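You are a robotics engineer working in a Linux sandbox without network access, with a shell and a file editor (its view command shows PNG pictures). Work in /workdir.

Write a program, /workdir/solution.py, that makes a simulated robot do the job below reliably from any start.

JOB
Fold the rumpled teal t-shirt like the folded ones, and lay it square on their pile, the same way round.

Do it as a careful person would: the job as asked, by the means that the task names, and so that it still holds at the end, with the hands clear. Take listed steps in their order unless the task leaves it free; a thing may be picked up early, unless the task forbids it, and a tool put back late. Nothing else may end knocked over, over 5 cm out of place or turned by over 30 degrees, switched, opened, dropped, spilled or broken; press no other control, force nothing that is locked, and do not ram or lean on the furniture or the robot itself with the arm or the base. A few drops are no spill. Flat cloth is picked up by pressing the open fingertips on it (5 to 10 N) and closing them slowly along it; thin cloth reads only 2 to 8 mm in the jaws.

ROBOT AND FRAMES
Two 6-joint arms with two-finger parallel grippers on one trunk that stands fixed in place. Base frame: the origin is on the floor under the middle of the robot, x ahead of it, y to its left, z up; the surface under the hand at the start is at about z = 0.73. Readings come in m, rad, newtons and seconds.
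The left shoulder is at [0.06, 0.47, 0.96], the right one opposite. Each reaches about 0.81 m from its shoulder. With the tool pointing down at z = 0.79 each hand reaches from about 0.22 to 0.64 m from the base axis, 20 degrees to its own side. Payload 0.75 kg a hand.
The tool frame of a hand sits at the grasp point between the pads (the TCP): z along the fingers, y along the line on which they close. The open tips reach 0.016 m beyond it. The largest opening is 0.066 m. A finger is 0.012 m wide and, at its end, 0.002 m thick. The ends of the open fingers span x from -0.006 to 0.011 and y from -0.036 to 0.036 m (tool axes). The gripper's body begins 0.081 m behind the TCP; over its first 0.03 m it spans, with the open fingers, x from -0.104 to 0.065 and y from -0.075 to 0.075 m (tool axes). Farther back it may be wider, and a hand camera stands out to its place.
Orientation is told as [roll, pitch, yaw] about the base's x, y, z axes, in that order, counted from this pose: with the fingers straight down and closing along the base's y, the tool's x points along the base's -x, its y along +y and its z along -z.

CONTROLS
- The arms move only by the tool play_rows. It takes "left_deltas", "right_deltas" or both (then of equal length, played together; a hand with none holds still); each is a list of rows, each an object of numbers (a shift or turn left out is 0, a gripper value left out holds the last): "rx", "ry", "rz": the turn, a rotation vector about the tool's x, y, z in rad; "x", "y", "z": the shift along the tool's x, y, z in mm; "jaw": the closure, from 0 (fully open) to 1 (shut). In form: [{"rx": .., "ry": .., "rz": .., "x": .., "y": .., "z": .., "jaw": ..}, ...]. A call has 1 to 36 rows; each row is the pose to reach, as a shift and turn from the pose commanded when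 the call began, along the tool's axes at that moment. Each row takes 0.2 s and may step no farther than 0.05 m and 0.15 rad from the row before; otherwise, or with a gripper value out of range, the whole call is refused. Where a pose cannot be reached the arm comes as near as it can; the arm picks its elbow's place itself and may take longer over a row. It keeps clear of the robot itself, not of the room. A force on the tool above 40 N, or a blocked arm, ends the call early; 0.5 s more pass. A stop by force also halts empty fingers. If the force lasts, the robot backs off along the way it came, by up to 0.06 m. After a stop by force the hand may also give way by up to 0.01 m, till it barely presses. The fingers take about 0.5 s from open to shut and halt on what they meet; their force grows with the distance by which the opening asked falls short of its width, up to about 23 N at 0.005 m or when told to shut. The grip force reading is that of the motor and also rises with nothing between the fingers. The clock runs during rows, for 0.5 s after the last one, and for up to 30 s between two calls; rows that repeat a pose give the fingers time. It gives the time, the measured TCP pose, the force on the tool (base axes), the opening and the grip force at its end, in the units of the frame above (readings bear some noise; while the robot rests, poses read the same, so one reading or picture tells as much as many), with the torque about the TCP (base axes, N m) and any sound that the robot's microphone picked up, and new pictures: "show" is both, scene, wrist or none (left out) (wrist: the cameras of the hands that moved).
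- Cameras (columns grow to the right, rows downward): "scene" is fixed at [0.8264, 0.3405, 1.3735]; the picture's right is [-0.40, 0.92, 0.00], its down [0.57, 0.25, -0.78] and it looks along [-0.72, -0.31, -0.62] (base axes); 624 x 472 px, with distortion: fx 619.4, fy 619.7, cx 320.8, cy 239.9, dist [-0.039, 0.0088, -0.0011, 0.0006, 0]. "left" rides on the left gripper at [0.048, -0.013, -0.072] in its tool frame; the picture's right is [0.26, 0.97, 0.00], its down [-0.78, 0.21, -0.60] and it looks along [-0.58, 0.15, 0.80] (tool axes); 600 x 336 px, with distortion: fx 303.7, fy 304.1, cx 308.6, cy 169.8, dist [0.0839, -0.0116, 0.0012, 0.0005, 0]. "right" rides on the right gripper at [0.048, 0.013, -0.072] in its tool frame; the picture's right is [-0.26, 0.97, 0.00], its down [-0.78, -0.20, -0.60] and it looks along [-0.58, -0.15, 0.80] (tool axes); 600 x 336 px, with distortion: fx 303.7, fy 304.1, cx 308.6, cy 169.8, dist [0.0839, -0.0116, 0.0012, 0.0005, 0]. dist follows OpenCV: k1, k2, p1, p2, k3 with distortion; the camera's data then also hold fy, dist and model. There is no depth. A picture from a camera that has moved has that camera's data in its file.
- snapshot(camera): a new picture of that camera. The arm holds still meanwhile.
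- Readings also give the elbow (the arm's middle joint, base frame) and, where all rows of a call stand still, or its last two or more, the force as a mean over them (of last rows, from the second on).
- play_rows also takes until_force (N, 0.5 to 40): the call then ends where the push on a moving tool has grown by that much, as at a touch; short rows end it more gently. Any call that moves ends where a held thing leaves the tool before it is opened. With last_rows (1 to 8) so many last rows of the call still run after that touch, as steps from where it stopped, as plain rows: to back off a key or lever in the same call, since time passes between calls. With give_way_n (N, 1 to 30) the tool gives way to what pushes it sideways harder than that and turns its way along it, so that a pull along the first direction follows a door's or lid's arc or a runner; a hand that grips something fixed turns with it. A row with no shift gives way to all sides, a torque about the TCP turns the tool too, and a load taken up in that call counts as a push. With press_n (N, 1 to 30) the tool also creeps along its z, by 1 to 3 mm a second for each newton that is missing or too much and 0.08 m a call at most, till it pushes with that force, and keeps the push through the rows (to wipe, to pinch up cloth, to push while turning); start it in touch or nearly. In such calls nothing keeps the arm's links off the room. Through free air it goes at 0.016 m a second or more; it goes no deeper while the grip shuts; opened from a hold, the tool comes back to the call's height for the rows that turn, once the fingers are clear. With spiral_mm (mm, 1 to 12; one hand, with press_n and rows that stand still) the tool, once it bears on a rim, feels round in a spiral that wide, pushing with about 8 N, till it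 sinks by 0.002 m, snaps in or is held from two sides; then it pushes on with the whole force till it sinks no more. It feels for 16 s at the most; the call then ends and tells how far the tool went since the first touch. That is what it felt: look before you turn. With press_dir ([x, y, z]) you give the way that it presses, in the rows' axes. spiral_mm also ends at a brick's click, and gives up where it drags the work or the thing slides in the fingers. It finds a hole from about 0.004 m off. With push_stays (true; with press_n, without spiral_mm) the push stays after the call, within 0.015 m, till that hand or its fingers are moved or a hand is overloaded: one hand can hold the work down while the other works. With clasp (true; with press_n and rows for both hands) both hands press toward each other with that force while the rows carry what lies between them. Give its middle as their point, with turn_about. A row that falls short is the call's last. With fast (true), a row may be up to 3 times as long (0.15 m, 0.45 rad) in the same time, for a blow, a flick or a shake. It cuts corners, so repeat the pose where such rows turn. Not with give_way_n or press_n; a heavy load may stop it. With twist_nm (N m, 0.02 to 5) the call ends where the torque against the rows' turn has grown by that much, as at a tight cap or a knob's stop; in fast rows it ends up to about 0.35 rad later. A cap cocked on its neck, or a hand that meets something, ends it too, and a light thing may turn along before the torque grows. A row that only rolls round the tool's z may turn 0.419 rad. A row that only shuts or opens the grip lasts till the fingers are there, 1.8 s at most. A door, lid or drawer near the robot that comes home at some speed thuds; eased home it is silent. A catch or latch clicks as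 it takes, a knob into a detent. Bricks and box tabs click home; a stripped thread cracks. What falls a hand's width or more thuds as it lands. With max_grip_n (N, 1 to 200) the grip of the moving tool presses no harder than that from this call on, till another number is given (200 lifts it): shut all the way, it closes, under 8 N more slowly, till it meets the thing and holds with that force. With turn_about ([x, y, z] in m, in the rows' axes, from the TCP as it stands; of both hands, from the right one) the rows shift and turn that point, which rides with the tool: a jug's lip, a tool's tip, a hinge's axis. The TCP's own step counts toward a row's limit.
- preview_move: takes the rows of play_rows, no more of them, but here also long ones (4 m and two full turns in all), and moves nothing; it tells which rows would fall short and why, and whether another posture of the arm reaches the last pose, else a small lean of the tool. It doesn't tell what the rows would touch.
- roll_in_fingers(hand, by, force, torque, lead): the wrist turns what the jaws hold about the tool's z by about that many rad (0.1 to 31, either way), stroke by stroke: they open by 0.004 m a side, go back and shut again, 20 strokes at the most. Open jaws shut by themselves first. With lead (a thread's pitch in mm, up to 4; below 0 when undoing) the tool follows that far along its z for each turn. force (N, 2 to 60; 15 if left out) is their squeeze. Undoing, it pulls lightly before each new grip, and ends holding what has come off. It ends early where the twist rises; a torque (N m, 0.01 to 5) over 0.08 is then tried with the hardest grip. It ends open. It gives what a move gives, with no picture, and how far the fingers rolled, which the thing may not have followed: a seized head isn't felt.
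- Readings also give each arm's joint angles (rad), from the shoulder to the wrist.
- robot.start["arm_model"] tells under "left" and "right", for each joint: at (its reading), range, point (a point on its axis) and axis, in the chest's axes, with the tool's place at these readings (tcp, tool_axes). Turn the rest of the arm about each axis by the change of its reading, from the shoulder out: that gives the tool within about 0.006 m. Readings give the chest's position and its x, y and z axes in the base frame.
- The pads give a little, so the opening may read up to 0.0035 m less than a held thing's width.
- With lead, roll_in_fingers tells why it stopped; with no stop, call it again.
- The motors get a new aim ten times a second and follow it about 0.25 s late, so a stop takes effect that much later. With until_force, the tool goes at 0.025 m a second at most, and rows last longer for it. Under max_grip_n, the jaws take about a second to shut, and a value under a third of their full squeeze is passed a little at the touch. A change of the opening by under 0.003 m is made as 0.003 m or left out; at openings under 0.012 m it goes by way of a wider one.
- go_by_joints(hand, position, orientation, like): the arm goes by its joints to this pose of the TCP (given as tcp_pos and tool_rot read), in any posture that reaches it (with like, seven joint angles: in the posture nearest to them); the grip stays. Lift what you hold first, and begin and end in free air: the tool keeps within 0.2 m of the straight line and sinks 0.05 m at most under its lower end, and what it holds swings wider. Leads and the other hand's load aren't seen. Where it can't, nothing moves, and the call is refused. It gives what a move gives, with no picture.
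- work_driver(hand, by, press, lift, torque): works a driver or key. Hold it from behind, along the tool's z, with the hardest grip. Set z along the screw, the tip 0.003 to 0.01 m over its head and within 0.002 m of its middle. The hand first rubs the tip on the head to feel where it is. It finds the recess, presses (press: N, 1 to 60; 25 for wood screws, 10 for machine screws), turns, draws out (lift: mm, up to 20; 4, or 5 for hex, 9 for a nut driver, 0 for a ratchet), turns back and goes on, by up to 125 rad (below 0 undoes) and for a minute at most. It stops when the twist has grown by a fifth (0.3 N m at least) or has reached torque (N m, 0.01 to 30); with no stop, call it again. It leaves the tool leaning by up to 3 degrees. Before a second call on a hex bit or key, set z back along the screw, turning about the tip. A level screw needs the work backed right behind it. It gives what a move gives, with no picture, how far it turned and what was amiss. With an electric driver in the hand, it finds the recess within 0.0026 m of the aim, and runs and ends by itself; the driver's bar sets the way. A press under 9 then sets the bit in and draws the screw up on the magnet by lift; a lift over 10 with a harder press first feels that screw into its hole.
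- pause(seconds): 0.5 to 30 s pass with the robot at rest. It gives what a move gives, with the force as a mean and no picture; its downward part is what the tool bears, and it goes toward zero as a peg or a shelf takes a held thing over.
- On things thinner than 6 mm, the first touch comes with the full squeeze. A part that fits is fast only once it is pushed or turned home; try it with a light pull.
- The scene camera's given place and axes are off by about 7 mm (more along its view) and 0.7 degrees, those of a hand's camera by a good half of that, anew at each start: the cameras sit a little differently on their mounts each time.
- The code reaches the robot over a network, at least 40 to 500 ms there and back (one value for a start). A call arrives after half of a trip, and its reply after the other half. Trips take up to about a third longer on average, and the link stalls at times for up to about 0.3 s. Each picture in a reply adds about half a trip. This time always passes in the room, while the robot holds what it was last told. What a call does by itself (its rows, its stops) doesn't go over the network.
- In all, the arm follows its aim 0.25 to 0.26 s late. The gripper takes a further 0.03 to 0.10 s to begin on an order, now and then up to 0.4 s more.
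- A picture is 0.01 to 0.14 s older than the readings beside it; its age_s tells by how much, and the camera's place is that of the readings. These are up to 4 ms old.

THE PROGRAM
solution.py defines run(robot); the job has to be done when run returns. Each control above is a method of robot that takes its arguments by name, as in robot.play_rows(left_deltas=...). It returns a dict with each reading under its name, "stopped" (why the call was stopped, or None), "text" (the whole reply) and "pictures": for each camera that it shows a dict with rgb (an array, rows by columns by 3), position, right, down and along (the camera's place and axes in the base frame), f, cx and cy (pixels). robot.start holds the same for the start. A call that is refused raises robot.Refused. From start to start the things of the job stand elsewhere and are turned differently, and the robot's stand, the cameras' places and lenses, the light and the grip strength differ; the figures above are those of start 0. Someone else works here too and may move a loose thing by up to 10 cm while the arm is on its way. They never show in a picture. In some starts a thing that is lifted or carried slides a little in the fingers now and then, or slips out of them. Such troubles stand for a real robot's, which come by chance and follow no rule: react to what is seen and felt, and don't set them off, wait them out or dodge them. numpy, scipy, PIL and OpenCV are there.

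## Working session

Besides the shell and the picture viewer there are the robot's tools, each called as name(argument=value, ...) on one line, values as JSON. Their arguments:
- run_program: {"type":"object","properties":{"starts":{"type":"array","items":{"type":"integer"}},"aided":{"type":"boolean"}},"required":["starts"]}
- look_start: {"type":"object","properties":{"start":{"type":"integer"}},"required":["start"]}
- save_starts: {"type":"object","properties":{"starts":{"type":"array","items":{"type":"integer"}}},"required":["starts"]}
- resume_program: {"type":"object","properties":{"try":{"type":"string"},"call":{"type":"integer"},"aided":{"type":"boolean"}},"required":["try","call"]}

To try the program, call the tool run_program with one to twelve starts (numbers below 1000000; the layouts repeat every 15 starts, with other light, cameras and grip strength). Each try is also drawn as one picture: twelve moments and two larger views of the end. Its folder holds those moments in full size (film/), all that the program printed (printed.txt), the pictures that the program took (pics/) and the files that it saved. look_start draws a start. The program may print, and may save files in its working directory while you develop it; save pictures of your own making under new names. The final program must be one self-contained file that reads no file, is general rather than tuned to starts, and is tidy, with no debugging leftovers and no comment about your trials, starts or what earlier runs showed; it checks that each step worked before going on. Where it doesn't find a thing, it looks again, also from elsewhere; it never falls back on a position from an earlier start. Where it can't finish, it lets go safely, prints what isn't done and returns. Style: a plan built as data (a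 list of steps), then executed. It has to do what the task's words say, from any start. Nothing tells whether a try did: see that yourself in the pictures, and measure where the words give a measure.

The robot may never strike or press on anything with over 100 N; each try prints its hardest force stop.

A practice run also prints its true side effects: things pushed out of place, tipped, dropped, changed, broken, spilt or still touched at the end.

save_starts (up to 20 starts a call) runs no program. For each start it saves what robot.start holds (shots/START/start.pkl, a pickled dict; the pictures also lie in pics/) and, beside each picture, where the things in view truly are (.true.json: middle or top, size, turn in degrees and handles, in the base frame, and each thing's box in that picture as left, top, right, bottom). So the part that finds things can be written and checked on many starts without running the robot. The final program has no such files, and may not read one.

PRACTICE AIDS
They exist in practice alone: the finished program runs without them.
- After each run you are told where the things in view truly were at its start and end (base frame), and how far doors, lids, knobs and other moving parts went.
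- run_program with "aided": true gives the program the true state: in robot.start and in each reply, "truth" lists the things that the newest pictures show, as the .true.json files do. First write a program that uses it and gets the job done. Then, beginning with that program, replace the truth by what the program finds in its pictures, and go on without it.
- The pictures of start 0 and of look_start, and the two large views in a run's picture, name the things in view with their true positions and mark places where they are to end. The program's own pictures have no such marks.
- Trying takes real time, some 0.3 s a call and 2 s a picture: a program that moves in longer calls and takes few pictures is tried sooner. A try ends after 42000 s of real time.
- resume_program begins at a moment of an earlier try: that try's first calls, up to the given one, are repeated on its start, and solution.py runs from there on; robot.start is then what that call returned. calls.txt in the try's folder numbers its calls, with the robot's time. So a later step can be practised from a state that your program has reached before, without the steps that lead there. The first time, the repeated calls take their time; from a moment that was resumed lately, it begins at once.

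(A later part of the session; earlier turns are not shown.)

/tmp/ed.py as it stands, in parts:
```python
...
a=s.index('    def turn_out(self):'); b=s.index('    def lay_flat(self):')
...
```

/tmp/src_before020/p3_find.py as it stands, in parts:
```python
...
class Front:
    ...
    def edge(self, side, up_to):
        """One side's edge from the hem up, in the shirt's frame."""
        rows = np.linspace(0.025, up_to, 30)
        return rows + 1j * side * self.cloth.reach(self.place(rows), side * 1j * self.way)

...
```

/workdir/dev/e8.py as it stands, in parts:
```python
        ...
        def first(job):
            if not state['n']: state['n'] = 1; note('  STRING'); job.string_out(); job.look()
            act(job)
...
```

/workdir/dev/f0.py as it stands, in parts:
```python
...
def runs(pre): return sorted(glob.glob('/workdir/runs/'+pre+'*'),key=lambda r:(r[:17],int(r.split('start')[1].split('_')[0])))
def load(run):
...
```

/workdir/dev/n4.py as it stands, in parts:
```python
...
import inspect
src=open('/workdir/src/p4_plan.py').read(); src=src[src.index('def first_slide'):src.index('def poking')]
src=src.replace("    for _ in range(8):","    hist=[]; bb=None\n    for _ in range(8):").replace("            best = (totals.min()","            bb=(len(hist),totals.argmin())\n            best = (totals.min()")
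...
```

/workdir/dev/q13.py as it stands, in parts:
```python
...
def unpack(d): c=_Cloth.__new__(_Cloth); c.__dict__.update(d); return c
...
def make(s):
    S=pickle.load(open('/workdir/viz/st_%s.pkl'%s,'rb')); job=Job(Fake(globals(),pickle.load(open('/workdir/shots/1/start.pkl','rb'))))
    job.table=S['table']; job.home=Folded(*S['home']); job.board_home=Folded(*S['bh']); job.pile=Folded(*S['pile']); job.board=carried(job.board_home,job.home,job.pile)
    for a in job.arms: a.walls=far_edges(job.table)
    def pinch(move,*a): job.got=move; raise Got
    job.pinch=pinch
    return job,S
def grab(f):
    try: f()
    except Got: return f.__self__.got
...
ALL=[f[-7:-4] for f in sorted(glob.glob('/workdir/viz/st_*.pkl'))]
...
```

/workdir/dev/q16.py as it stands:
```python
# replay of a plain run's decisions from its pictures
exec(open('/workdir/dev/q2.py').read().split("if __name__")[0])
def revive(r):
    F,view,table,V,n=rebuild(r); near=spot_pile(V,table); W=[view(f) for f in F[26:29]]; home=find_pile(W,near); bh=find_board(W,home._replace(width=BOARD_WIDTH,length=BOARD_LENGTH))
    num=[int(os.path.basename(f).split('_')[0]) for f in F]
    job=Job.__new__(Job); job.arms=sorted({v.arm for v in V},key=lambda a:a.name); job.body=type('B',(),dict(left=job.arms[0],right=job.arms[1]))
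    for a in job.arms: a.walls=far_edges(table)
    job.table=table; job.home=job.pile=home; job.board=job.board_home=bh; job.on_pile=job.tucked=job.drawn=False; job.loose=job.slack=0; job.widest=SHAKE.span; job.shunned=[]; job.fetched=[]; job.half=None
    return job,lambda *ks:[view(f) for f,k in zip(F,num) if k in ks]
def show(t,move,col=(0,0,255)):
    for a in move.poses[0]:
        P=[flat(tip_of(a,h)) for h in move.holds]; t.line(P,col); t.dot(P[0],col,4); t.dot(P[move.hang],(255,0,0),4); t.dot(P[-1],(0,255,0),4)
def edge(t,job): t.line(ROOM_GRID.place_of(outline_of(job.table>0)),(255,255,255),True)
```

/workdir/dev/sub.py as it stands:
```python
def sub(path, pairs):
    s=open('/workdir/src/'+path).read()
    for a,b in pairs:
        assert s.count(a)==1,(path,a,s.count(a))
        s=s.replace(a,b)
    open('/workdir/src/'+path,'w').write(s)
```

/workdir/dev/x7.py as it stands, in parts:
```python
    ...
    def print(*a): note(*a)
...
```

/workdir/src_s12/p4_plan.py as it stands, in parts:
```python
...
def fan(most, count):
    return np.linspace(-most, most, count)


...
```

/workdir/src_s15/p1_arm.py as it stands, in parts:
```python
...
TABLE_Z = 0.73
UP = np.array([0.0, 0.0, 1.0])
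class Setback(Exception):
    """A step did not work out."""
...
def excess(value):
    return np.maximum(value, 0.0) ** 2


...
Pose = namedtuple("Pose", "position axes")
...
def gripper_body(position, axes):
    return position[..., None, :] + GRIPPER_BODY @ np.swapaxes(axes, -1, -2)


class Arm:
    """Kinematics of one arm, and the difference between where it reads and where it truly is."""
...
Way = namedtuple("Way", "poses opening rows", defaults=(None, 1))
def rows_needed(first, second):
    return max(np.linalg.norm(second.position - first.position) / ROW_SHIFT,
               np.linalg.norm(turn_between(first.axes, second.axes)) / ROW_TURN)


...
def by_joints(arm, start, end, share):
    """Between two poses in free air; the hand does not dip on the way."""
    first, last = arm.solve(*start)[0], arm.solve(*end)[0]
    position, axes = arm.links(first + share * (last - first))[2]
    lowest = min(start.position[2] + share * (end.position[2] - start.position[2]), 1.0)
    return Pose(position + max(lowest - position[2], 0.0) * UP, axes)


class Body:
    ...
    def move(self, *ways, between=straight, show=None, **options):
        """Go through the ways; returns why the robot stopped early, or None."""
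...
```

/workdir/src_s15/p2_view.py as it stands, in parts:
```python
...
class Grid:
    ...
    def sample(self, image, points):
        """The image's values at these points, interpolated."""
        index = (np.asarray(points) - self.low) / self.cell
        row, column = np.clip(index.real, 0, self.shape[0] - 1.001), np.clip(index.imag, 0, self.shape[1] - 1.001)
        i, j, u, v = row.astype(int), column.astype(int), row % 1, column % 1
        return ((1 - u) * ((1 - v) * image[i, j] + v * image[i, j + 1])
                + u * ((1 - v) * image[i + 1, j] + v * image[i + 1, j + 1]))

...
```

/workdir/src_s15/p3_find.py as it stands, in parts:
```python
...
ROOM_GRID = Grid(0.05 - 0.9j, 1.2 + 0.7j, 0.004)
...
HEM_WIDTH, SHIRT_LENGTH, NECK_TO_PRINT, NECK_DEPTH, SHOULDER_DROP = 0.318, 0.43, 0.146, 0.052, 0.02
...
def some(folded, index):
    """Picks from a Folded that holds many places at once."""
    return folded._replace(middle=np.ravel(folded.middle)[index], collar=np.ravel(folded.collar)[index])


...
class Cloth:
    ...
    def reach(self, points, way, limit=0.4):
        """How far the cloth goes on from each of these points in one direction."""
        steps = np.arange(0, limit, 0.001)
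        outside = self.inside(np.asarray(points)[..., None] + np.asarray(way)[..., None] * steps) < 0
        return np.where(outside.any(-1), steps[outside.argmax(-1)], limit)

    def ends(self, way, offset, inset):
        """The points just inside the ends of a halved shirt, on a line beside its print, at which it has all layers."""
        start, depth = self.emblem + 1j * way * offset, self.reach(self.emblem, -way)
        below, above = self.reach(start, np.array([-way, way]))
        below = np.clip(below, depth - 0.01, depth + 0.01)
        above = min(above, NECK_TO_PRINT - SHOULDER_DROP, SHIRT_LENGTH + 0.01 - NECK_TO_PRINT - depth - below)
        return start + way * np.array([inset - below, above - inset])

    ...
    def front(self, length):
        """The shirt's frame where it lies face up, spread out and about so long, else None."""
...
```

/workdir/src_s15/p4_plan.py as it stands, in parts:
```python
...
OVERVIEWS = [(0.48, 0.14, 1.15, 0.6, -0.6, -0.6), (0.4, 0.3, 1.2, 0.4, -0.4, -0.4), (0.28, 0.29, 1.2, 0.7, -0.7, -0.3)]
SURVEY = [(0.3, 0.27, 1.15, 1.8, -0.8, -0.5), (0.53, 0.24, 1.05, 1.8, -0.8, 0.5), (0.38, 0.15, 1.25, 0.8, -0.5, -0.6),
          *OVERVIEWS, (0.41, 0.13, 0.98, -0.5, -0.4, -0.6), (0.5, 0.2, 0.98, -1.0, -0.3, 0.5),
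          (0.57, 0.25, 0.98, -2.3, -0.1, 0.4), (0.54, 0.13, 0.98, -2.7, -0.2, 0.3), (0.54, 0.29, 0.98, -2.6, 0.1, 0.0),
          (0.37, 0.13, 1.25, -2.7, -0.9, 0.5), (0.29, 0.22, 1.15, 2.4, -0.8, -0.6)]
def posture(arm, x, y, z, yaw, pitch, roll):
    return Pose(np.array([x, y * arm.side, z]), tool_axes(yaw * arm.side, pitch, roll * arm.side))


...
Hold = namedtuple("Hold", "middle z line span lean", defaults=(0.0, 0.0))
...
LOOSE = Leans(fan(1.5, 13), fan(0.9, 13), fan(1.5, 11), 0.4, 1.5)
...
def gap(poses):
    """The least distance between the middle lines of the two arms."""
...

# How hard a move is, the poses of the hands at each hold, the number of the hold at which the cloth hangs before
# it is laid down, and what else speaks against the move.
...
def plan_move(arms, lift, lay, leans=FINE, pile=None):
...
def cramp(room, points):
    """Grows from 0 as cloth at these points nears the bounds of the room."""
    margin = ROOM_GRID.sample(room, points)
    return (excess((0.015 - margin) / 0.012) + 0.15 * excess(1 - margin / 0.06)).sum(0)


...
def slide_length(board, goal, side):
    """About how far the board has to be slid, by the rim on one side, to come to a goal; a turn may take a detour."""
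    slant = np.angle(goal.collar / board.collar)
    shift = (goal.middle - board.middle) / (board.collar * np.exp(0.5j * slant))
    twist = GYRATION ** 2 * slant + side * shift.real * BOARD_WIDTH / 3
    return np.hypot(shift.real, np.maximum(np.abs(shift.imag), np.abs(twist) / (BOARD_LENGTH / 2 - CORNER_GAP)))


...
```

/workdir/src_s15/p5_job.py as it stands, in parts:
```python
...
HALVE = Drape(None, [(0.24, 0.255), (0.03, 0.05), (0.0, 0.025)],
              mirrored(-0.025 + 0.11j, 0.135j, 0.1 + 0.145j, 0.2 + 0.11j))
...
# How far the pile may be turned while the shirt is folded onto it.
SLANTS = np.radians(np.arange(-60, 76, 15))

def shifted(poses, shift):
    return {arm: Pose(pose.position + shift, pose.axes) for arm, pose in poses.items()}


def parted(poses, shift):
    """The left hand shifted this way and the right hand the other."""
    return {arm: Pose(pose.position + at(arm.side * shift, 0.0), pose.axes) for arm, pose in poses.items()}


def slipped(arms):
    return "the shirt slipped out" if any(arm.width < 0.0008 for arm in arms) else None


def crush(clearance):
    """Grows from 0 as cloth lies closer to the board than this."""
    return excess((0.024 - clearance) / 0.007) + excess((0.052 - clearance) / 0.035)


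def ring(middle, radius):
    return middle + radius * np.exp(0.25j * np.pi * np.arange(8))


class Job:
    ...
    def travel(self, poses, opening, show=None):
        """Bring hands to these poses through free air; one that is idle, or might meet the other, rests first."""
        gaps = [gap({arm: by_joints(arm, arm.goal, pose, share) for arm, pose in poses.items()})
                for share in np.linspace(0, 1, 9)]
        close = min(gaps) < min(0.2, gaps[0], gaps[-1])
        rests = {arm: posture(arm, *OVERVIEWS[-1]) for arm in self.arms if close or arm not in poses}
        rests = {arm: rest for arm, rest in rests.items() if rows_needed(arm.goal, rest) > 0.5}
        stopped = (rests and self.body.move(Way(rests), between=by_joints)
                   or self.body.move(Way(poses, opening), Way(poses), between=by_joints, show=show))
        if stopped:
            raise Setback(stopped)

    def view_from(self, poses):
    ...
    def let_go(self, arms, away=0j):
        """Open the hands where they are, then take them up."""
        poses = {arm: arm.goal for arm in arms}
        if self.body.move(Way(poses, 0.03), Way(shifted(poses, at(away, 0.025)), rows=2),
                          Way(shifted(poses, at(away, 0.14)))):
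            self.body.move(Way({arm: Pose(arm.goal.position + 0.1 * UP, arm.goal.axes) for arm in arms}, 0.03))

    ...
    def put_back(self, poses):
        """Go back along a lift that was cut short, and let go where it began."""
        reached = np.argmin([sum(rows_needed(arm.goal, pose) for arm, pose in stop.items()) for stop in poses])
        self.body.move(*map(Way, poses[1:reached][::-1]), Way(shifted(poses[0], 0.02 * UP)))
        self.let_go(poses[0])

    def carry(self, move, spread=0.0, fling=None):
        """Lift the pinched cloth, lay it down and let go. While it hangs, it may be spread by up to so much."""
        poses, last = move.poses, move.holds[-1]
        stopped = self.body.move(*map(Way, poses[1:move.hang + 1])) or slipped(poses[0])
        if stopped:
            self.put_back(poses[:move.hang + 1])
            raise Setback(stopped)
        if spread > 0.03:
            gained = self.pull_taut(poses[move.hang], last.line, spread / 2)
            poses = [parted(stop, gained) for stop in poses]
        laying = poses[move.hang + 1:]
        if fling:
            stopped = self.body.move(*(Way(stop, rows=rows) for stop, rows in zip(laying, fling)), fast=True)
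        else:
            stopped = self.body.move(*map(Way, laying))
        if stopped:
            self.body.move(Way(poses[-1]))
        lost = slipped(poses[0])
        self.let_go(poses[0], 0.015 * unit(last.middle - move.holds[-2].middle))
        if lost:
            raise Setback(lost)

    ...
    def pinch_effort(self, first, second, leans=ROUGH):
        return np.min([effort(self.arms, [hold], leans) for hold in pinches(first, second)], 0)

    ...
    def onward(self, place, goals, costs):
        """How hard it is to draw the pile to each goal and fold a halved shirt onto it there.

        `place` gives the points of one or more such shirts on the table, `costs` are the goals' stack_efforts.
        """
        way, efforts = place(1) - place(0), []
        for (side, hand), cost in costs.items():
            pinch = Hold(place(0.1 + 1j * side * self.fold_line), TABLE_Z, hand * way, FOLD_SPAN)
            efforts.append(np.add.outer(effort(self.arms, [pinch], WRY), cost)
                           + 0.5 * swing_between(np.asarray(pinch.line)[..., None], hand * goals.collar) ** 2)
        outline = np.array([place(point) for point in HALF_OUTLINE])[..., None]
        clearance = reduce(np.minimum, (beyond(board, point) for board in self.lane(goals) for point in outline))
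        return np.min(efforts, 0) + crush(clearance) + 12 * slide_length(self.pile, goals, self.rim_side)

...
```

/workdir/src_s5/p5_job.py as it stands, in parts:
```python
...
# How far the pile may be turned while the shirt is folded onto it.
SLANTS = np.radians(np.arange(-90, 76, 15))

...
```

View /workdir/viz/a.png

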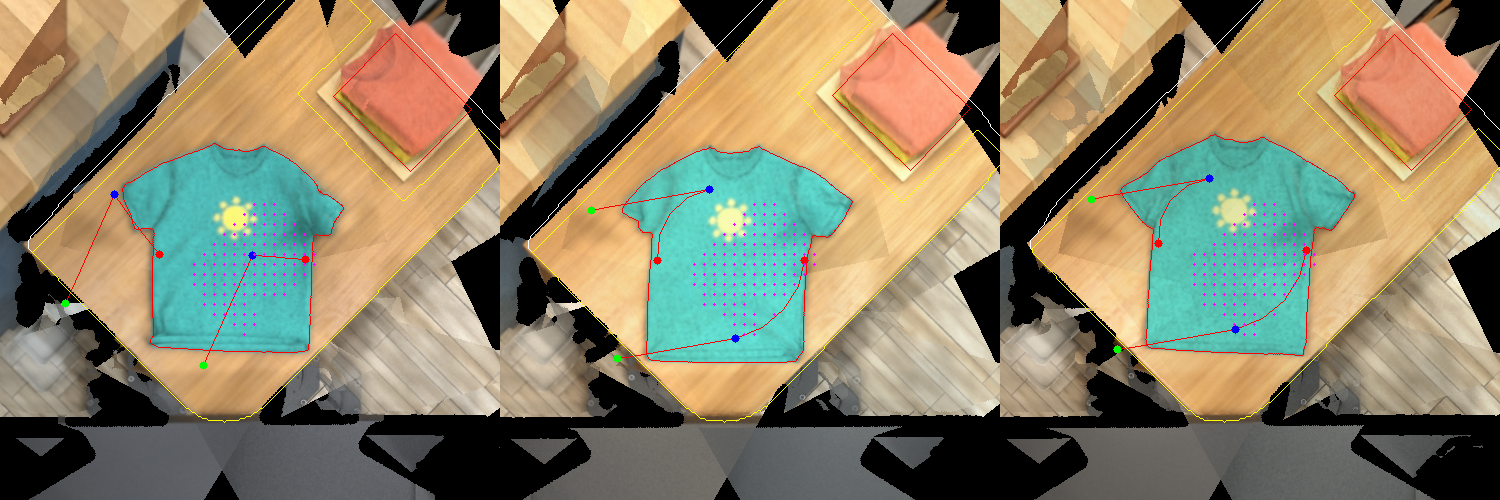

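```bash
cd /workdir; cat dev/q14.py; cat > /tmp/r5.py <<'E'
exec(open('/workdir/dev/q13.py').read().split("if __name__")[0])
if sys.argv[1]=='mk':
    src=open('/workdir/dev/q16.py').read(); exec(src)
    job,W=revive(runs('050_start304')[0]); pk=lambda C:dict(C.__dict__)
    S=dict(table=job.table,home=tuple(job.home),bh=tuple(job.board_home),pile=tuple(job.home),flat=pk(_Cloth(W(53,55,56),job.table)))
    pickle.dump(S,open('/workdir/viz/st_304.pkl','wb')); sys.exit()
for s in sys.argv[1:]:
  for lo in (-60,-75,-90):
    SLANTS=np.radians(np.arange(lo,76,15))
    job,S=make(s); job.pile=job.home; job.board=job.board_home; job.cloth=unpack(S['flat']); job.front=job.cloth.front(SHIRT_LENGTH)
    m=grab(job.halve); h=m.holds[-1]; trail=h.lean*2
    place=lambda local: h.middle+h.line*(local.imag-1j*trail*local.real)
    goals,costs=job.stations; e=job.onward(place,goals,costs); g=some(goals,e.argmin())
    print(s,int(s)%15,lo,'halve %.1f+%.1f'%(m.effort,m.drawback),np.round(h.middle,2),round(np.degrees(np.angle(h.line/1j))),'onward %.1f'%e.min(),np.round(g.middle,2),round(np.degrees(np.angle(g.collar/job.home.collar))),'station %.1f'%min(c[e.argmin()] for c in costs.values()),'off table %.0f'%(-1e3*ROOM_GRID.sample(job.table,place(HALVE.outline)).min()),flush=True)
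E
python /tmp/r5.py mk; (python /tmp/r5.py 304 214 229 225 210 > /tmp/a.txt 2>&1 & python /tmp/r5.py 232 202 240 209 203 239 > /tmp/b.txt 2>&1; wait); cat /tmp/a.txt /tmp/b.txt
```

```text
exec(open('/workdir/dev/q13.py').read().split("if __name__")[0])
def f(p): return '%.3f,%.3f %4.0f'%(p.middle.real,p.middle.imag,np.degrees(np.angle(p.collar)))
T=[]
for s in sys.argv[1:]:
    job,S=make(s); job.cloth=unpack(S['half']); job.half=job.cloth.front(SHIRT_LENGTH/2+0.01); at_=job.pile
    goals,costs=job.stations; e=job.onward(job.half.place,goals,costs); now=job.onward(job.half.place,job.pile,job.stack_efforts(job.pile))
    print(s,'home',f(job.home),'now',f(job.pile),np.round(now,1),'stack eff',{k:round(float(v),1) for k,v in job.stack_efforts(job.pile).items()},'clear %.3f'%beyond(job.board,job.cloth.outline).min())
    c=np.min(list(costs.values()),0)
    for k in np.argsort(e)[:3]: print('    best',f(some(goals,k)),'%.1f'%e[k],'stack eff %.1f'%c[k])
    for row in range(len(SLANTS)):
        k=row*20+c[row*20:row*20+20].argmin(); print('       row',f(some(goals,k)),'%.1f'%c[k],'dist %.2f'%abs(goals.middle[k]-job.home.middle),'onward %.0f'%e[k])
    print('    ',twists(job.stack_move())); job.pile=some(goals,e.argmin()); print('    ',twists(job.stack_move()))
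    im=np.full((500,500,3),255,np.uint8); t=Tile.__new__(Tile); t.g=Grid(0.1-0.6j,1.1+0.4j,0.002); t.n=500; t.im=im; t.text(s)
    t.line(ROOM_GRID.place_of(outline_of(job.table>0)),(0,0,0),True); t.line(job.cloth.outline,(128,128,0),True); t.line(unpack(S['flat']).outline,(200,200,200),True)
    for p,col in ((job.home,(0,0,0)),(at_,(0,0,255)),(job.pile,(0,200,0))): t.line(box(p),col,True); t.line([p.middle,p.middle+0.1*p.collar],col)
    T.append(t)
sheet(T,3,os.environ.get('OUT','a'))
304 4 -60 halve 0.3+54.1 (0.33+0.18j) -24 onward 33.4 (0.49-0.16j) 75 station 1.3 off table 30
304 4 -75 halve 2.3+46.9 (0.43+0.22j) -80 onward 40.1 (0.47-0.12j) -75 station 7.2 off table 8
304 4 -90 halve 3.2+17.3 (0.39+0.22j) -56 onward 15.5 (0.43-0.14j) -90 station 1.0 off table -1
214 4 -60 halve 3.6+49.2 (0.43+0.24j) -80 onward 31.8 (0.37-0.1j) -45 station 16.7 off table 22
214 4 -75 halve 2.3+48.0 (0.43+0.22j) -80 onward 41.2 (0.47-0.12j) -75 station 7.7 off table 8
214 4 -90 halve 2.3+31.9 (0.43+0.22j) -80 onward 25.1 (0.45-0.14j) -90 station 1.3 off table 8
229 4 -60 halve 7.3+25.6 (0.45+0.24j) -80 onward 18.8 (0.37-0.1j) -60 station 8.7 off table 8
229 4 -75 halve 8.8+30.2 (0.47+0.22j) -88 onward 28.9 (0.37-0.1j) -60 station 8.7 off table -9
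229 4 -90 halve 2.9+29.5 (0.43+0.22j) -80 onward 22.7 (0.45-0.14j) -90 station 1.2 off table 8
225 0 -60 halve 2.7+10.9 (0.31+0.16j) 24 onward 9.4 (0.55-0.14j) 60 station 3.9 off table -3
225 0 -75 halve 2.7+10.9 (0.31+0.16j) 24 onward 9.4 (0.55-0.14j) 60 station 3.9 off table -3
225 0 -90 halve 2.7+10.9 (0.31+0.16j) 24 onward 9.4 (0.55-0.14j) 60 station 3.9 off table -3
210 0 -60 halve 0.6+13.1 (0.33+0.2j) 8 onward 12.1 (0.55-0.14j) 60 station 3.8 off table -6
210 0 -75 halve 0.6+13.1 (0.33+0.2j) 8 onward 12.1 (0.55-0.14j) 60 station 3.8 off table -6
210 0 -90 halve 0.6+13.1 (0.33+0.2j) 8 onward 12.1 (0.55-0.14j) 60 station 3.8 off table -6
232 7 -60 halve 0.6+6.4 (0.47+0.02j) -72 onward 5.8 (0.47-0.18j) 60 station 1.1 off table -13
232 7 -75 halve 0.6+6.4 (0.47+0.02j) -72 onward 5.8 (0.47-0.18j) 60 station 1.1 off table -13
232 7 -90 halve 0.6+6.4 (0.47+0.02j) -72 onward 5.8 (0.47-0.18j) 60 station 1.1 off table -13
202 7 -60 halve 0.6+6.4 (0.47+0.02j) -72 onward 5.8 (0.47-0.18j) 60 station 1.1 off table -19
202 7 -75 halve 0.6+6.4 (0.47+0.02j) -72 onward 5.8 (0.47-0.18j) 60 station 1.1 off table -19
202 7 -90 halve 0.6+6.4 (0.47+0.02j) -72 onward 5.8 (0.47-0.18j) 60 station 1.1 off table -19
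240 0 -60 halve 0.6+12.8 (0.33+0.2j) 8 onward 12.2 (0.55-0.14j) 60 station 3.9 off table -9
240 0 -75 halve 0.6+12.8 (0.33+0.2j) 8 onward 12.2 (0.55-0.14j) 60 station 3.9 off table -9
240 0 -90 halve 0.6+12.8 (0.33+0.2j) 8 onward 12.2 (0.55-0.14j) 60 station 3.9 off table -9
209 14 -60 halve 1.2+14.5 (0.43+0.14j) -88 onward 13.2 (0.41-0.22j) -45 station 2.6 off table -9
209 14 -75 halve 1.2+11.9 (0.43+0.14j) -88 onward 10.5 (0.39-0.22j) -75 station 2.8 off table -9
209 14 -90 halve 1.2+10.0 (0.43+0.14j) -88 onward 8.6 (0.37-0.22j) -90 station 1.0 off table -9
203 8 -60 halve 0.5+3.6 (0.41+0.2j) -64 onward 3.3 (0.43-0.2j) -45 station 1.0 off table -117
203 8 -75 halve 0.5+3.6 (0.41+0.2j) -64 onward 3.3 (0.43-0.2j) -45 station 1.0 off table -117
203 8 -90 halve 0.5+3.6 (0.41+0.2j) -64 onward 3.3 (0.43-0.2j) -45 station 1.0 off table -117
239 14 -60 halve 0.8+14.4 (0.43+0.14j) -80 onward 10.4 (0.33-0.22j) -60 station 4.3 off table 6
239 14 -75 halve 1.0+12.4 (0.43+0.14j) -88 onward 11.0 (0.39-0.22j) -75 station 3.2 off table -9
239 14 -90 halve 1.0+9.9 (0.43+0.14j) -88 onward 8.6 (0.37-0.22j) -90 station 1.0 off table -9
```

```bash
cd /workdir; cat > /tmp/r6.py <<'E'
exec(open('/workdir/dev/f0.py').read())
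from scipy.optimize import nnls
A=[Arm('left',1),Arm('right',-1)]
M=pickle.load(open('/tmp/m304.pkl','rb'))[0]
goal=shifted({a:Pose(*M[0][a.name]) for a in A},0.14*UP)
def hull(p): return np.r_[gripper_body(*p),[p.position+p.axes@(0,s*0.036,0.016) for s in (1,-1)]]
def dist(P,Q):
    D=(P[:,None]-Q).reshape(-1,3); x,_=nnls(np.r_[D.T,[np.full(len(D),100.)]],[0,0,0,100.]); return np.linalg.norm(x@D)
def trace(st,en):
    n=int(np.ceil(8*max(rows_needed(by_joints(a,st[a],en[a],k/8),by_joints(a,st[a],en[a],(k+1)/8)) for a in A for k in range(8))))
    P=[{a:by_joints(a,st[a],en[a],k/n) for a in A} for k in range(n+1)]
    print(n,'gap ',*['%3.0f'%(1e3*gap(p)) for p in P]); print(n,'hull',*['%3.0f'%(1e3*dist(*[hull(p[a]) for a in A])) for p in P])
for numbers in (SURVEY[-1],OVERVIEWS[-1]):
    st={a:posture(a,*numbers) for a in A}; trace(st,goal)
for k in (0,1):
    mid={A[k]:goal[A[k]],A[1-k]:st[A[1-k]]}; print(A[k].name,'first'); trace(st,mid); trace(mid,goal)
E
python /tmp/r6.py
```

```text
27 gap  433 407 381 355 330 305 281 256 233 211 190 171 154 139 124 109  98  90  87  89  94 102 112 122 132 138 142 147
27 hull 277 251 228 207 189 160 133 111  88  48   9   0   0   0   0   0   0   0   0   0   0   0   0   6  11  18  23  27
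15 gap  580 554 525 491 455 415 372 327 281 235 190 149 120 111 128 147
15 hull 516 489 458 423 378 325 271 217 163 115  66  22   0   0   0  27
left first
13 gap  580 569 558 546 535 524 514 505 497 484 466 442 417 395
13 hull 516 504 492 479 464 444 422 401 382 366 354 346 336 319
15 gap  395 369 341 312 282 252 222 194 164 137 113  97  94 106 125 147
15 hull 319 292 264 233 202 169 135 101  68  33   3   0   0   0   0  27
right first
15 gap  580 565 549 531 512 493 473 453 425 392 355 316 283 258 245 248
15 hull 516 501 484 465 439 407 375 343 311 282 258 233 208 189 186 189
13 gap  248 240 232 225 220 213 207 198 191 180 173 164 160 147
13 hull 189 172 151 128 106  87  75  70  64  53  38  29  26  27
```

```bash
cd /workdir; cat > /tmp/e1.py <<'E'
exec(open('/workdir/dev/sub.py').read())
sub('p4_plan.py',[('''# How hard a move is, the poses''','''def squeeze(*stops):
    """By how much the arms come too close as they travel through these sets of poses."""
    gaps = [gap({arm: by_joints(arm, start[arm], end[arm], share) for arm in end})
            for start, end in zip(stops, stops[1:]) for share in np.linspace(0, 1, 13)]
    return max(min(0.2, gaps[0], gaps[-1]) - min(gaps), 0.0)


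def in_turn(starts, ends):
    """The stops on the way of both hands to new poses: they go together unless it is safer that one goes first."""
    return min([[ends]] + [[{**starts, arm: ends[arm]}, ends] for arm in ends], key=lambda way: squeeze(starts, *way))


# How hard a move is, the poses''')])
sub('p3_find.py',[('''        start, depth = self.emblem + 1j * way * offset, self.reach(self.emblem, -way)
''','''        start, depths = self.emblem + 1j * way * offset, self.reach(self.emblem + 1j * way * fan(0.06, 13), -way)
        depth = min(depths[6], np.percentile(depths, 20) + 0.008)
''')])
sub('p5_job.py',[('''        gaps = [gap({arm: by_joints(arm, arm.goal, pose, share) for arm, pose in poses.items()})
                for share in np.linspace(0, 1, 9)]
        close = min(gaps) < min(0.2, gaps[0], gaps[-1])
        rests = {arm: posture(arm, *OVERVIEWS[-1]) for arm in self.arms if close or arm not in poses}
        rests = {arm: rest for arm, rest in rests.items() if rows_needed(arm.goal, rest) > 0.5}
        stopped = (rests and self.body.move(Way(rests), between=by_joints)
''','''        now, rests = {arm: arm.goal for arm in self.arms}, {arm: posture(arm, *OVERVIEWS[-1]) for arm in self.arms}
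        stops = [{arm: rest} for arm, rest in rests.items() if arm not in poses and rows_needed(arm.goal, rest) > 0.5]
        if squeeze(now, poses):
            stops = in_turn(now, rests) + in_turn(rests, poses)[:-1]
        stopped = (stops and self.body.move(*map(Way, stops), between=by_joints)
'''),
('''    def carry(self, move, spread=0.0, fling=None):''','''    def check_hold(self, arms):
        """If the shirt dangles from one hand after the other has lost it, heap it well inside the table's edge."""
        holders = [arm for arm in arms if not slipped([arm]) and arm.goal.position[2] > TABLE_Z + 0.24]
        if not (holders and slipped(arms)):
            return
        room = self.room()
        places = ROOM_GRID.points[::6, ::6][room[::6, ::6] > 0]
        costs = cramp(room, ring(places[:, None], 0.13).T) + self.pinch_effort(places - 0.12j, places + 0.12j)
        low = Hold(places[costs.argmin()], TABLE_Z + 0.04, 1j)
        down, above = plan_move(holders, [low], [low._replace(z=TABLE_Z + 0.4)], LOOSE).poses
        self.body.move(Way({arm: arm.goal for arm in arms if arm not in holders}, 0.03, 2))
        self.travel(above, 0.0)
        self.body.move(Way(down))
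        self.let_go(holders)
        raise Setback("the shirt slipped out of one hand")

    def carry(self, move, spread=0.0, fling=None):'''),
('''        if stopped:
            self.put_back(poses[:move.hang + 1])''','''        if stopped:
            self.check_hold(poses[0])
            self.put_back(poses[:move.hang + 1])'''),
('''            poses = [parted(stop, gained) for stop in poses]
''','''            poses = [parted(stop, gained) for stop in poses]
            self.check_hold(poses[0])
'''),
('''        if stopped:
            self.body.move(Way(poses[-1]))''','''        if stopped:
            self.check_hold(poses[0])
            self.body.move(Way(poses[-1]))'''),
('SLANTS = np.radians(np.arange(-60, 76, 15))','SLANTS = np.radians(np.arange(-90, 76, 15))'),
('''        return np.min(efforts, 0) + crush(clearance) + 12 * slide_length(self.pile, goals, self.rim_side)''',
'''        return (np.min(efforts, 0) + crush(clearance) + 12 * slide_length(self.pile, goals, self.rim_side)
                + excess((np.abs(np.angle(goals.collar / self.pile.collar)) - 1.1) / 0.2))'''),
])
E
python /tmp/e1.py; awk 'length>120{print FILENAME": "FNR}' src/p*.py
cat > /tmp/r7.py <<'E'
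exec(open('/workdir/dev/q13.py').read().split("if __name__")[0])
for s in ALL:
    job,S=make(s); o=s
    if 'half' not in S: continue
    for k in ('half','stacked'):
        C=unpack(S[k]); way=C.front(SHIRT_LENGTH/2+0.01).way if k=='half' else job.pile.collar
        d=C.reach(C.emblem+1j*way*fan(0.06,13),-way); o+=' %s %.0f %+.0f'%(k,d[6]*1e3,1e3*(np.percentile(d,20)-d[6]))
    print(o)
E
python /tmp/r7.py; python /tmp/r1.py | grep restack; cat dev/g1.sh; cat dev/dry.py | head -60
```

```text
200 half 77 -1 stacked 74 -1
201 half 77 -1 stacked 73 -1
202 half 68 +0 stacked 70 +0
203 half 76 +0 stacked 73 -4
204 half 87 -2 stacked 86 -2
205 half 83 -1 stacked 82 -2
206 half 85 -1 stacked 80 -1
207 half 85 -2 stacked 80 +0
208 half 77 -1 stacked 80 -3
209 half 87 -2 stacked 86 -2
210 half 78 -1 stacked 82 -2
211 half 76 +0 stacked 73 -4
212 half 84 -1 stacked 79 -2
213 half 72 -1 stacked 65 +0
214 half 92 -2 stacked 93 +0
220 half 89 -1 stacked 90 -1
225 half 75 -1 stacked 73 +0
229 half 87 -1 stacked 84 -12
232 half 80 -1 stacked 79 -1
235 half 77 +0 stacked 77 -7
239 half 90 -1 stacked 84 -3
240 half 86 +0 stacked 82 -1
246 half 78 -1 stacked 82 -2
253 half 76 +0 stacked 72 -2
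restack 5.604910383445984 Hold(middle=np.complex128(0.34256743239753196-0.2503357656420383j), z=np.float64(0.779), line=np.complex128(-0.6538529128218302+0.7566216811457854j), span=np.float64(0.13761453411613184), lean=0.0) (0.00751407569427243-0.0026944967288568406j)
restack 6.162176271943487 Hold(middle=np.complex128(0.3422126695804593-0.2552064475776711j), z=np.float64(0.779), line=np.complex128(-0.631904744926364+0.775046058841295j), span=np.float64(0.14161412358942174), lean=0.0) (0.002017197382072084-0.013097074812449375j)
cd /workdir
(OUT=a python dev/g1.py $1 $2 $3 $4 > /tmp/a.txt 2>&1 &  OUT=b python dev/g1.py $5 $6 $7 $8 > /tmp/b.txt 2>&1; wait); cat /tmp/a.txt /tmp/b.txt | grep -v "^   BAD" | cut -c1-600; python -c "
import cv2,numpy as np
cv2.imwrite('/workdir/viz/a.png',np.vstack([cv2.imread('/workdir/viz/a.png'),cv2.imread('/workdir/viz/b.png')]))"
# dry run of solution.py against an ideal arm; pictures are stale
import sys,pickle,os,numpy as np
from scipy.spatial.transform import Rotation as Rot
class Fake:
    Refused=Exception
    def __init__(s,g,start):
        s.g=g; s.start=start; s.arms={n:g['Arm'](n,k) for n,k in (('left',1),('right',-1))}
        for a in s.arms.values(): a.take_reading(start)
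        s.p={n:a.read for n,a in s.arms.items()}; s.t=0; s.w={n:0.066 for n in s.arms}; s.bad=0; s.quiet=False
    def go_by_joints(s,hand,position,orientation,like):
        s.p[hand]=(np.array(position),Rot.from_euler('xyz',orientation).as_matrix()@s.g['FINGERS_DOWN']); return s.play_rows()
    def play_rows(s,**k):
        g=s.g; n=0
        for h,a in s.arms.items():
            rows=k.get(h+'_deltas')
            if not rows: continue
            assert len(rows)<=36
            p0,R0=s.p[h]; last=s.p[h]; ql=a.solve(*last)[0]
            for i,r in enumerate(rows):
                p=p0+R0@np.array([r[x] for x in 'xyz'])/1000; R=R0@g['turn']([r['r'+x] for x in 'xyz']); lim=3 if k.get('fast') else 1
                if np.linalg.norm(p-last[0])>0.05*lim or Rot.from_matrix(last[1].T@R).magnitude()>0.15*lim: print('   REFUSED',h,i)
                q,d=a.solve(p,R)
                if d>0.602 or q[1]>1.22 or q[2]>3.1 or abs(q[3])>3.05 or q[4]>2.19 or abs(q[5])>3.05 or abs(q-ql).max()>0.6*lim: print('   BAD row',h,i,p.round(3),q.round(2),round(d,3)); s.bad+=1
                last=(p,R); ql=q; s.w[h]=max(0.066*(1-r['jaw']),0.003)
            s.p[h]=last; n=len(rows)
        s.t+=0.2*n+0.7
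        o={k:v for k,v in s.start.items() if k!='arm_model'}; o['time_s']=round(s.t,1); o['stopped']=None
        for h,(p,R) in s.p.items():
            o[h+'_tcp_pos']=list(p); o[h+'_tool_rot']=list(Rot.from_matrix(R@g['FINGERS_DOWN']).as_euler('xyz')); o[h+'_gripper_width']=s.w[h]
            q=s.arms[h].solve(p,R)[0].copy(); q[[0,3,5]]*=-s.arms[h].side; o[h+'_joint angles']=list(np.insert(q,2,0))
        o['pictures']={}
        for h,a in s.arms.items():
            if k.get('show') and h+'_deltas' in k:
                P=dict(s.start['pictures'][h]); M=s.p[h][1]@a.read.axes.T
                P['position']=s.p[h][0]+M@(P['position']-a.read.position)
                for x in ('right','down','along'): P[x]=M@P[x]
                o['pictures'][h]=P
        return o
if __name__=='__main__':
    os.chdir('/tmp'); g={}; exec(open('/workdir/solution.py').read(),g)
    f=Fake(g,pickle.load(open('/workdir/shots/1/start.pkl','rb'))); job=g['Job'](f)
    v=job.views_from(sorted(g['SURVEY']+g['OVERVIEWS'],key=lambda n:job.arms[0].solve(*g['posture'](job.arms[0],*n))[0][5])); print(f.t)
    for a in job.arms: g['mask_fingers'](a,v)
    job.views_from(g['OVERVIEWS'][-1:])
    for near in (0.4-0.55j,0.45-0.31j,0.79-0.36j):
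        for v in job.close_views(near+0.14*np.exp(0.25j*np.pi*np.arange(8)),0.78,3): print(job.arms[1].goal.position)
    print(f.t)
```

View /workdir/viz/a.png

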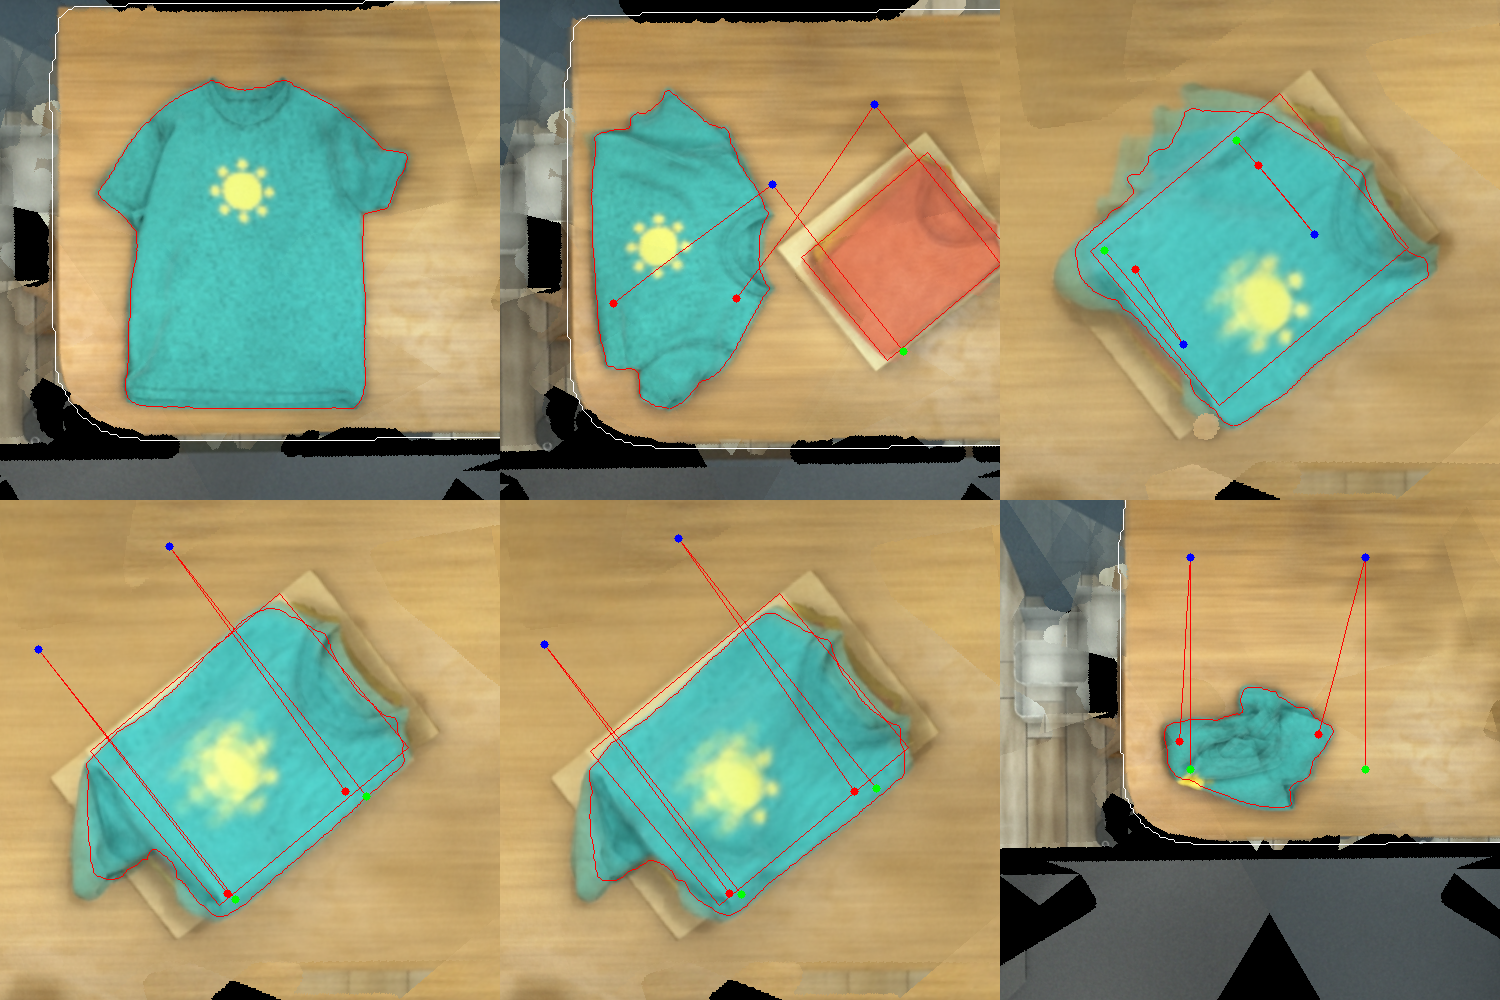

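```bash
cd /workdir; python - <<'E'
exec(open('/workdir/dev/sub.py').read())
sub('p5_job.py',[('np.angle(goals.collar / self.pile.collar)) - 1.1','np.angle(goals.collar / self.home.collar)) - 1.1')])
E
cat dev/g1.py; (python /tmp/r5.py 304 214 229 > /tmp/a.txt 2>&1 & python /tmp/r5.py 209 239 204 > /tmp/b.txt 2>&1; wait); cat /tmp/a.txt /tmp/b.txt | grep -e " -90 halve"
```

```text
# synthetic pipeline through the planner
exec(open('/workdir/dev/f0.py').read())
sys.path.insert(0,'/workdir/dev'); from dry import Fake
def synth(poly,emblem=None,z=0.735):
    c=_Cloth.__new__(_Cloth); g=CLOTH_GRID; i=(np.array(poly)-g.low)/g.cell
    m=cv2.fillPoly(np.zeros(g.shape,np.uint8),[np.round(np.stack([i.imag,i.real],1)).astype(np.int32)],1)>0
    c.mask=c.firm=m; c.area=m.sum()*4e-6; c.whole=True; c.middle=g.points[m].mean(); c.depth=g.depth(m); c.outline=evenly(g.place_of(outline_of(m))); c.emblem=emblem; c.z=z
    return c
_Cloth.has_moved=lambda s,*v:False
def shirt(hem,way,cut=0):
    h=np.array([cut+0.159j,0.29+0.159j,0.27+0.21j,0.34+0.24j,0.395+0.15j,0.43+0.055j,0.42])-cut
    return hem+way*np.r_[h,h.conj()[::-1]]
T=[]; FS=first_slide
if os.environ.get('SL'): SLANTS=np.radians(eval(os.environ['SL']))
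R=[r for r in runs('011') if len(sys.argv)<2 or r[-3:] in sys.argv[1:]]
for r in R:
    log,arms,views=load(r); S=state(r); V=views(4,5,6)
    f=Fake(globals(),log[0]); job=Job(f); job.table=S['table']; job.pile=job.home=Folded(*S['pile']); job.board=job.board_home=Folded(job.pile.middle+job.pile.collar*(0.005+0.005j),job.pile.collar,0.21,0.25,0.738); job.views_from(OVERVIEWS[-1:])
    for a in job.arms: a.walls=far_edges(job.table)
    job.cloth=Cloth(V,0.75); t0=time.time(); job.rim_reach; print('rim %.0fs '%(time.time()-t0),end='')
    t=Tile(V,0.52-0.08j,0.52,0.73,380,r[-3:]); t.line(ROOM_GRID.place_of(outline_of(job.room()>0)),(255,255,255),True)
    M=[]; P=job.pinch; CA=job.carry
    def perform(move,*a,**k): M.append(move); print('  %.1f+%.0f'%(move.effort,move.drawback),'(%.0fs)'%(time.time()-t0),end=''); P(move._replace(effort=0),*a,**k)
    def carry(*a,**k): CA(*a,**k); job.views_from(OVERVIEWS)
    job.pinch=perform; job.carry=carry; print(r[-3:],'eff %.1f'%job.pinch_effort(*job.cloth.tips(0.024),LOOSE),end='')
    def frame():
        h,p=M[-1].holds[-1],M[-1].holds[-2]; return h.middle,unit(p.middle-h.middle),h.line
    def setf(hem,way,cut=0,col=(0,0,255)):
        p=shirt(hem,way,cut); job.cloth=synth(p,hem+way*(0.284-cut)); t.line(p,col,True); return Front(job.cloth,hem+way*(0.43-cut),way)
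    if not job.is_at_hand():
        t0=time.time(); tips=job.cloth.tips(0.024); job.fetch(); a,b=M[-1].holds[0].middle,M[-1].holds[-1].middle; t.line([a,b],(0,255,255)); o=max(tips,key=lambda p:abs(p-a))
        if abs(o-b)>0.44: o=b+0.44*unit(o-b)
        job.cloth=synth([b,(o+b)/2+0.2j*(o-b),o,(o+b)/2-0.2j*(o-b)])
    t0=time.time(); job.shake_out(); m,a,l=frame(); t.line(m+a*np.array([0.22j,-0.22j,0.25-0.16j,0.25+0.16j]),(0,0,0),True)
    job.hem=m+a*np.array([0.25-0.159j,0.25+0.159j]); job.cloth.emblem=None; hem=job.hem; job.cloth=synth(m+a*np.array([0.22j,-0.22j,0.27-0.1j,0.15+0.1j])); t0=time.time(); job.turn_out(); job.hem=hem
    t0=time.time(); job.lay_flat(); m,a,l=frame(); job.front=setf(m,a)
    t0=time.time(); job.halve(); m,a,l=frame(); job.half=setf(m-0.02*a,a,0.2,(0,255,0)); t.dot([flat(tip_of(x,M[-1].holds[-1])) for x in job.arms],(0,255,0))
    rnd=np.random.default_rng(1); SL=job.slide; last=[None]
    def slide(sl,mv):
        e=sl.board
        last[0]=e._replace(middle=e.middle+0.004*complex(*rnd.normal(size=2)),collar=e.collar*np.exp(0.04j*rnd.normal())); t.line(mv.holds,(255,0,255) if job.on_pile else (255,255,0))
        print(' [%s%.0f%s %.2f,%.2f %.0f]'%('PD'[sl.touch is DRAG]+next(iter(mv.poses[0])).name[0],mv.effort,'*'*len(job.shunned),e.middle.real,e.middle.imag,np.degrees(np.angle(e.collar))),end=''); job.shunned.clear(); SL(sl,mv)
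    def measure(near,collar=None):
        if last[0]: job.pile,job.board=carried(job.pile,job.board,last[0]),last[0]
        job.views_from(OVERVIEWS[-1:])
    NS=job.next_slide
    def ns(goal,gain=0,cloth=()):
        if gain: print(' <%.0f %.2f,%.2f %.0f>'%(gain,goal.middle.real,goal.middle.imag,np.degrees(np.angle(goal.collar))),end='')
        return NS(goal,gain,cloth)
    job.next_slide=ns
    job.slide=slide; job.measure_pile=measure; print('\n    ',end='')
    job.draw_pile(); st=job.pile; t.line(box(st),(0,128,255),True); t.line([st.middle,st.middle+0.1*st.collar],(0,128,255))
    print(' clear %.3f'%beyond(st,job.cloth.outline).min(),end='')
    t0=time.time(); job.stack()
    for arm,col in zip(job.arms,((255,0,0),(0,0,255))): t.dot([flat(tip_of(arm,M[-1].holds[k])) for k in (0,-1)],col)
    h=M[-1].holds[-1]; side=int(np.sign(((h.middle-st.middle)/st.collar).imag)); job.loose=-side
    job.cloth=synth(shirt(st.middle+st.collar*(-0.116+0.038j*side),st.collar,0.2),st.middle+st.collar*(-0.03+0.038j*side)); job.on_pile=True; t0=time.time(); job.tuck(); job.cloth=synth(box(st._replace(width=0.185,length=0.22)),st.middle+st.collar*-0.03); job.package=job.cloth.folded(st.collar*np.exp(0.01j))._replace(collar=st.collar*np.exp(0.1j)); job.pat(); job.stack()
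    print('\n    ',end=''); job.return_pile(); print(' home',job.is_pile_home(),'%.3f'%abs(job.board.middle-job.board_home.middle),end=''); print('  bad',f.bad,'t',round(f.t),'mem',__import__('resource').getrusage(0).ru_maxrss//1024,flush=True); T.append(t)
sheet(T,4,os.environ.get('OUT','a'))
304 4 -90 halve 3.2+22.9 (0.39+0.22j) -56 onward 21.1 (0.43-0.14j) -90 station 1.0 off table -1
214 4 -90 halve 2.3+37.4 (0.43+0.22j) -80 onward 30.6 (0.45-0.14j) -90 station 1.3 off table 8
229 4 -90 halve 2.9+35.0 (0.43+0.22j) -80 onward 28.2 (0.45-0.14j) -90 station 1.2 off table 8
209 14 -90 halve 1.2+13.0 (0.43+0.14j) -88 onward 11.6 (0.39-0.22j) -75 station 2.8 off table -9
239 14 -90 halve 1.0+13.5 (0.43+0.14j) -88 onward 12.1 (0.39-0.22j) -75 station 3.2 off table -9
204 9 -90 halve 0.8+6.6 (0.43+0.18j) -88 onward 5.8 (0.41-0.2j) -45 station 1.0 off table -17
```

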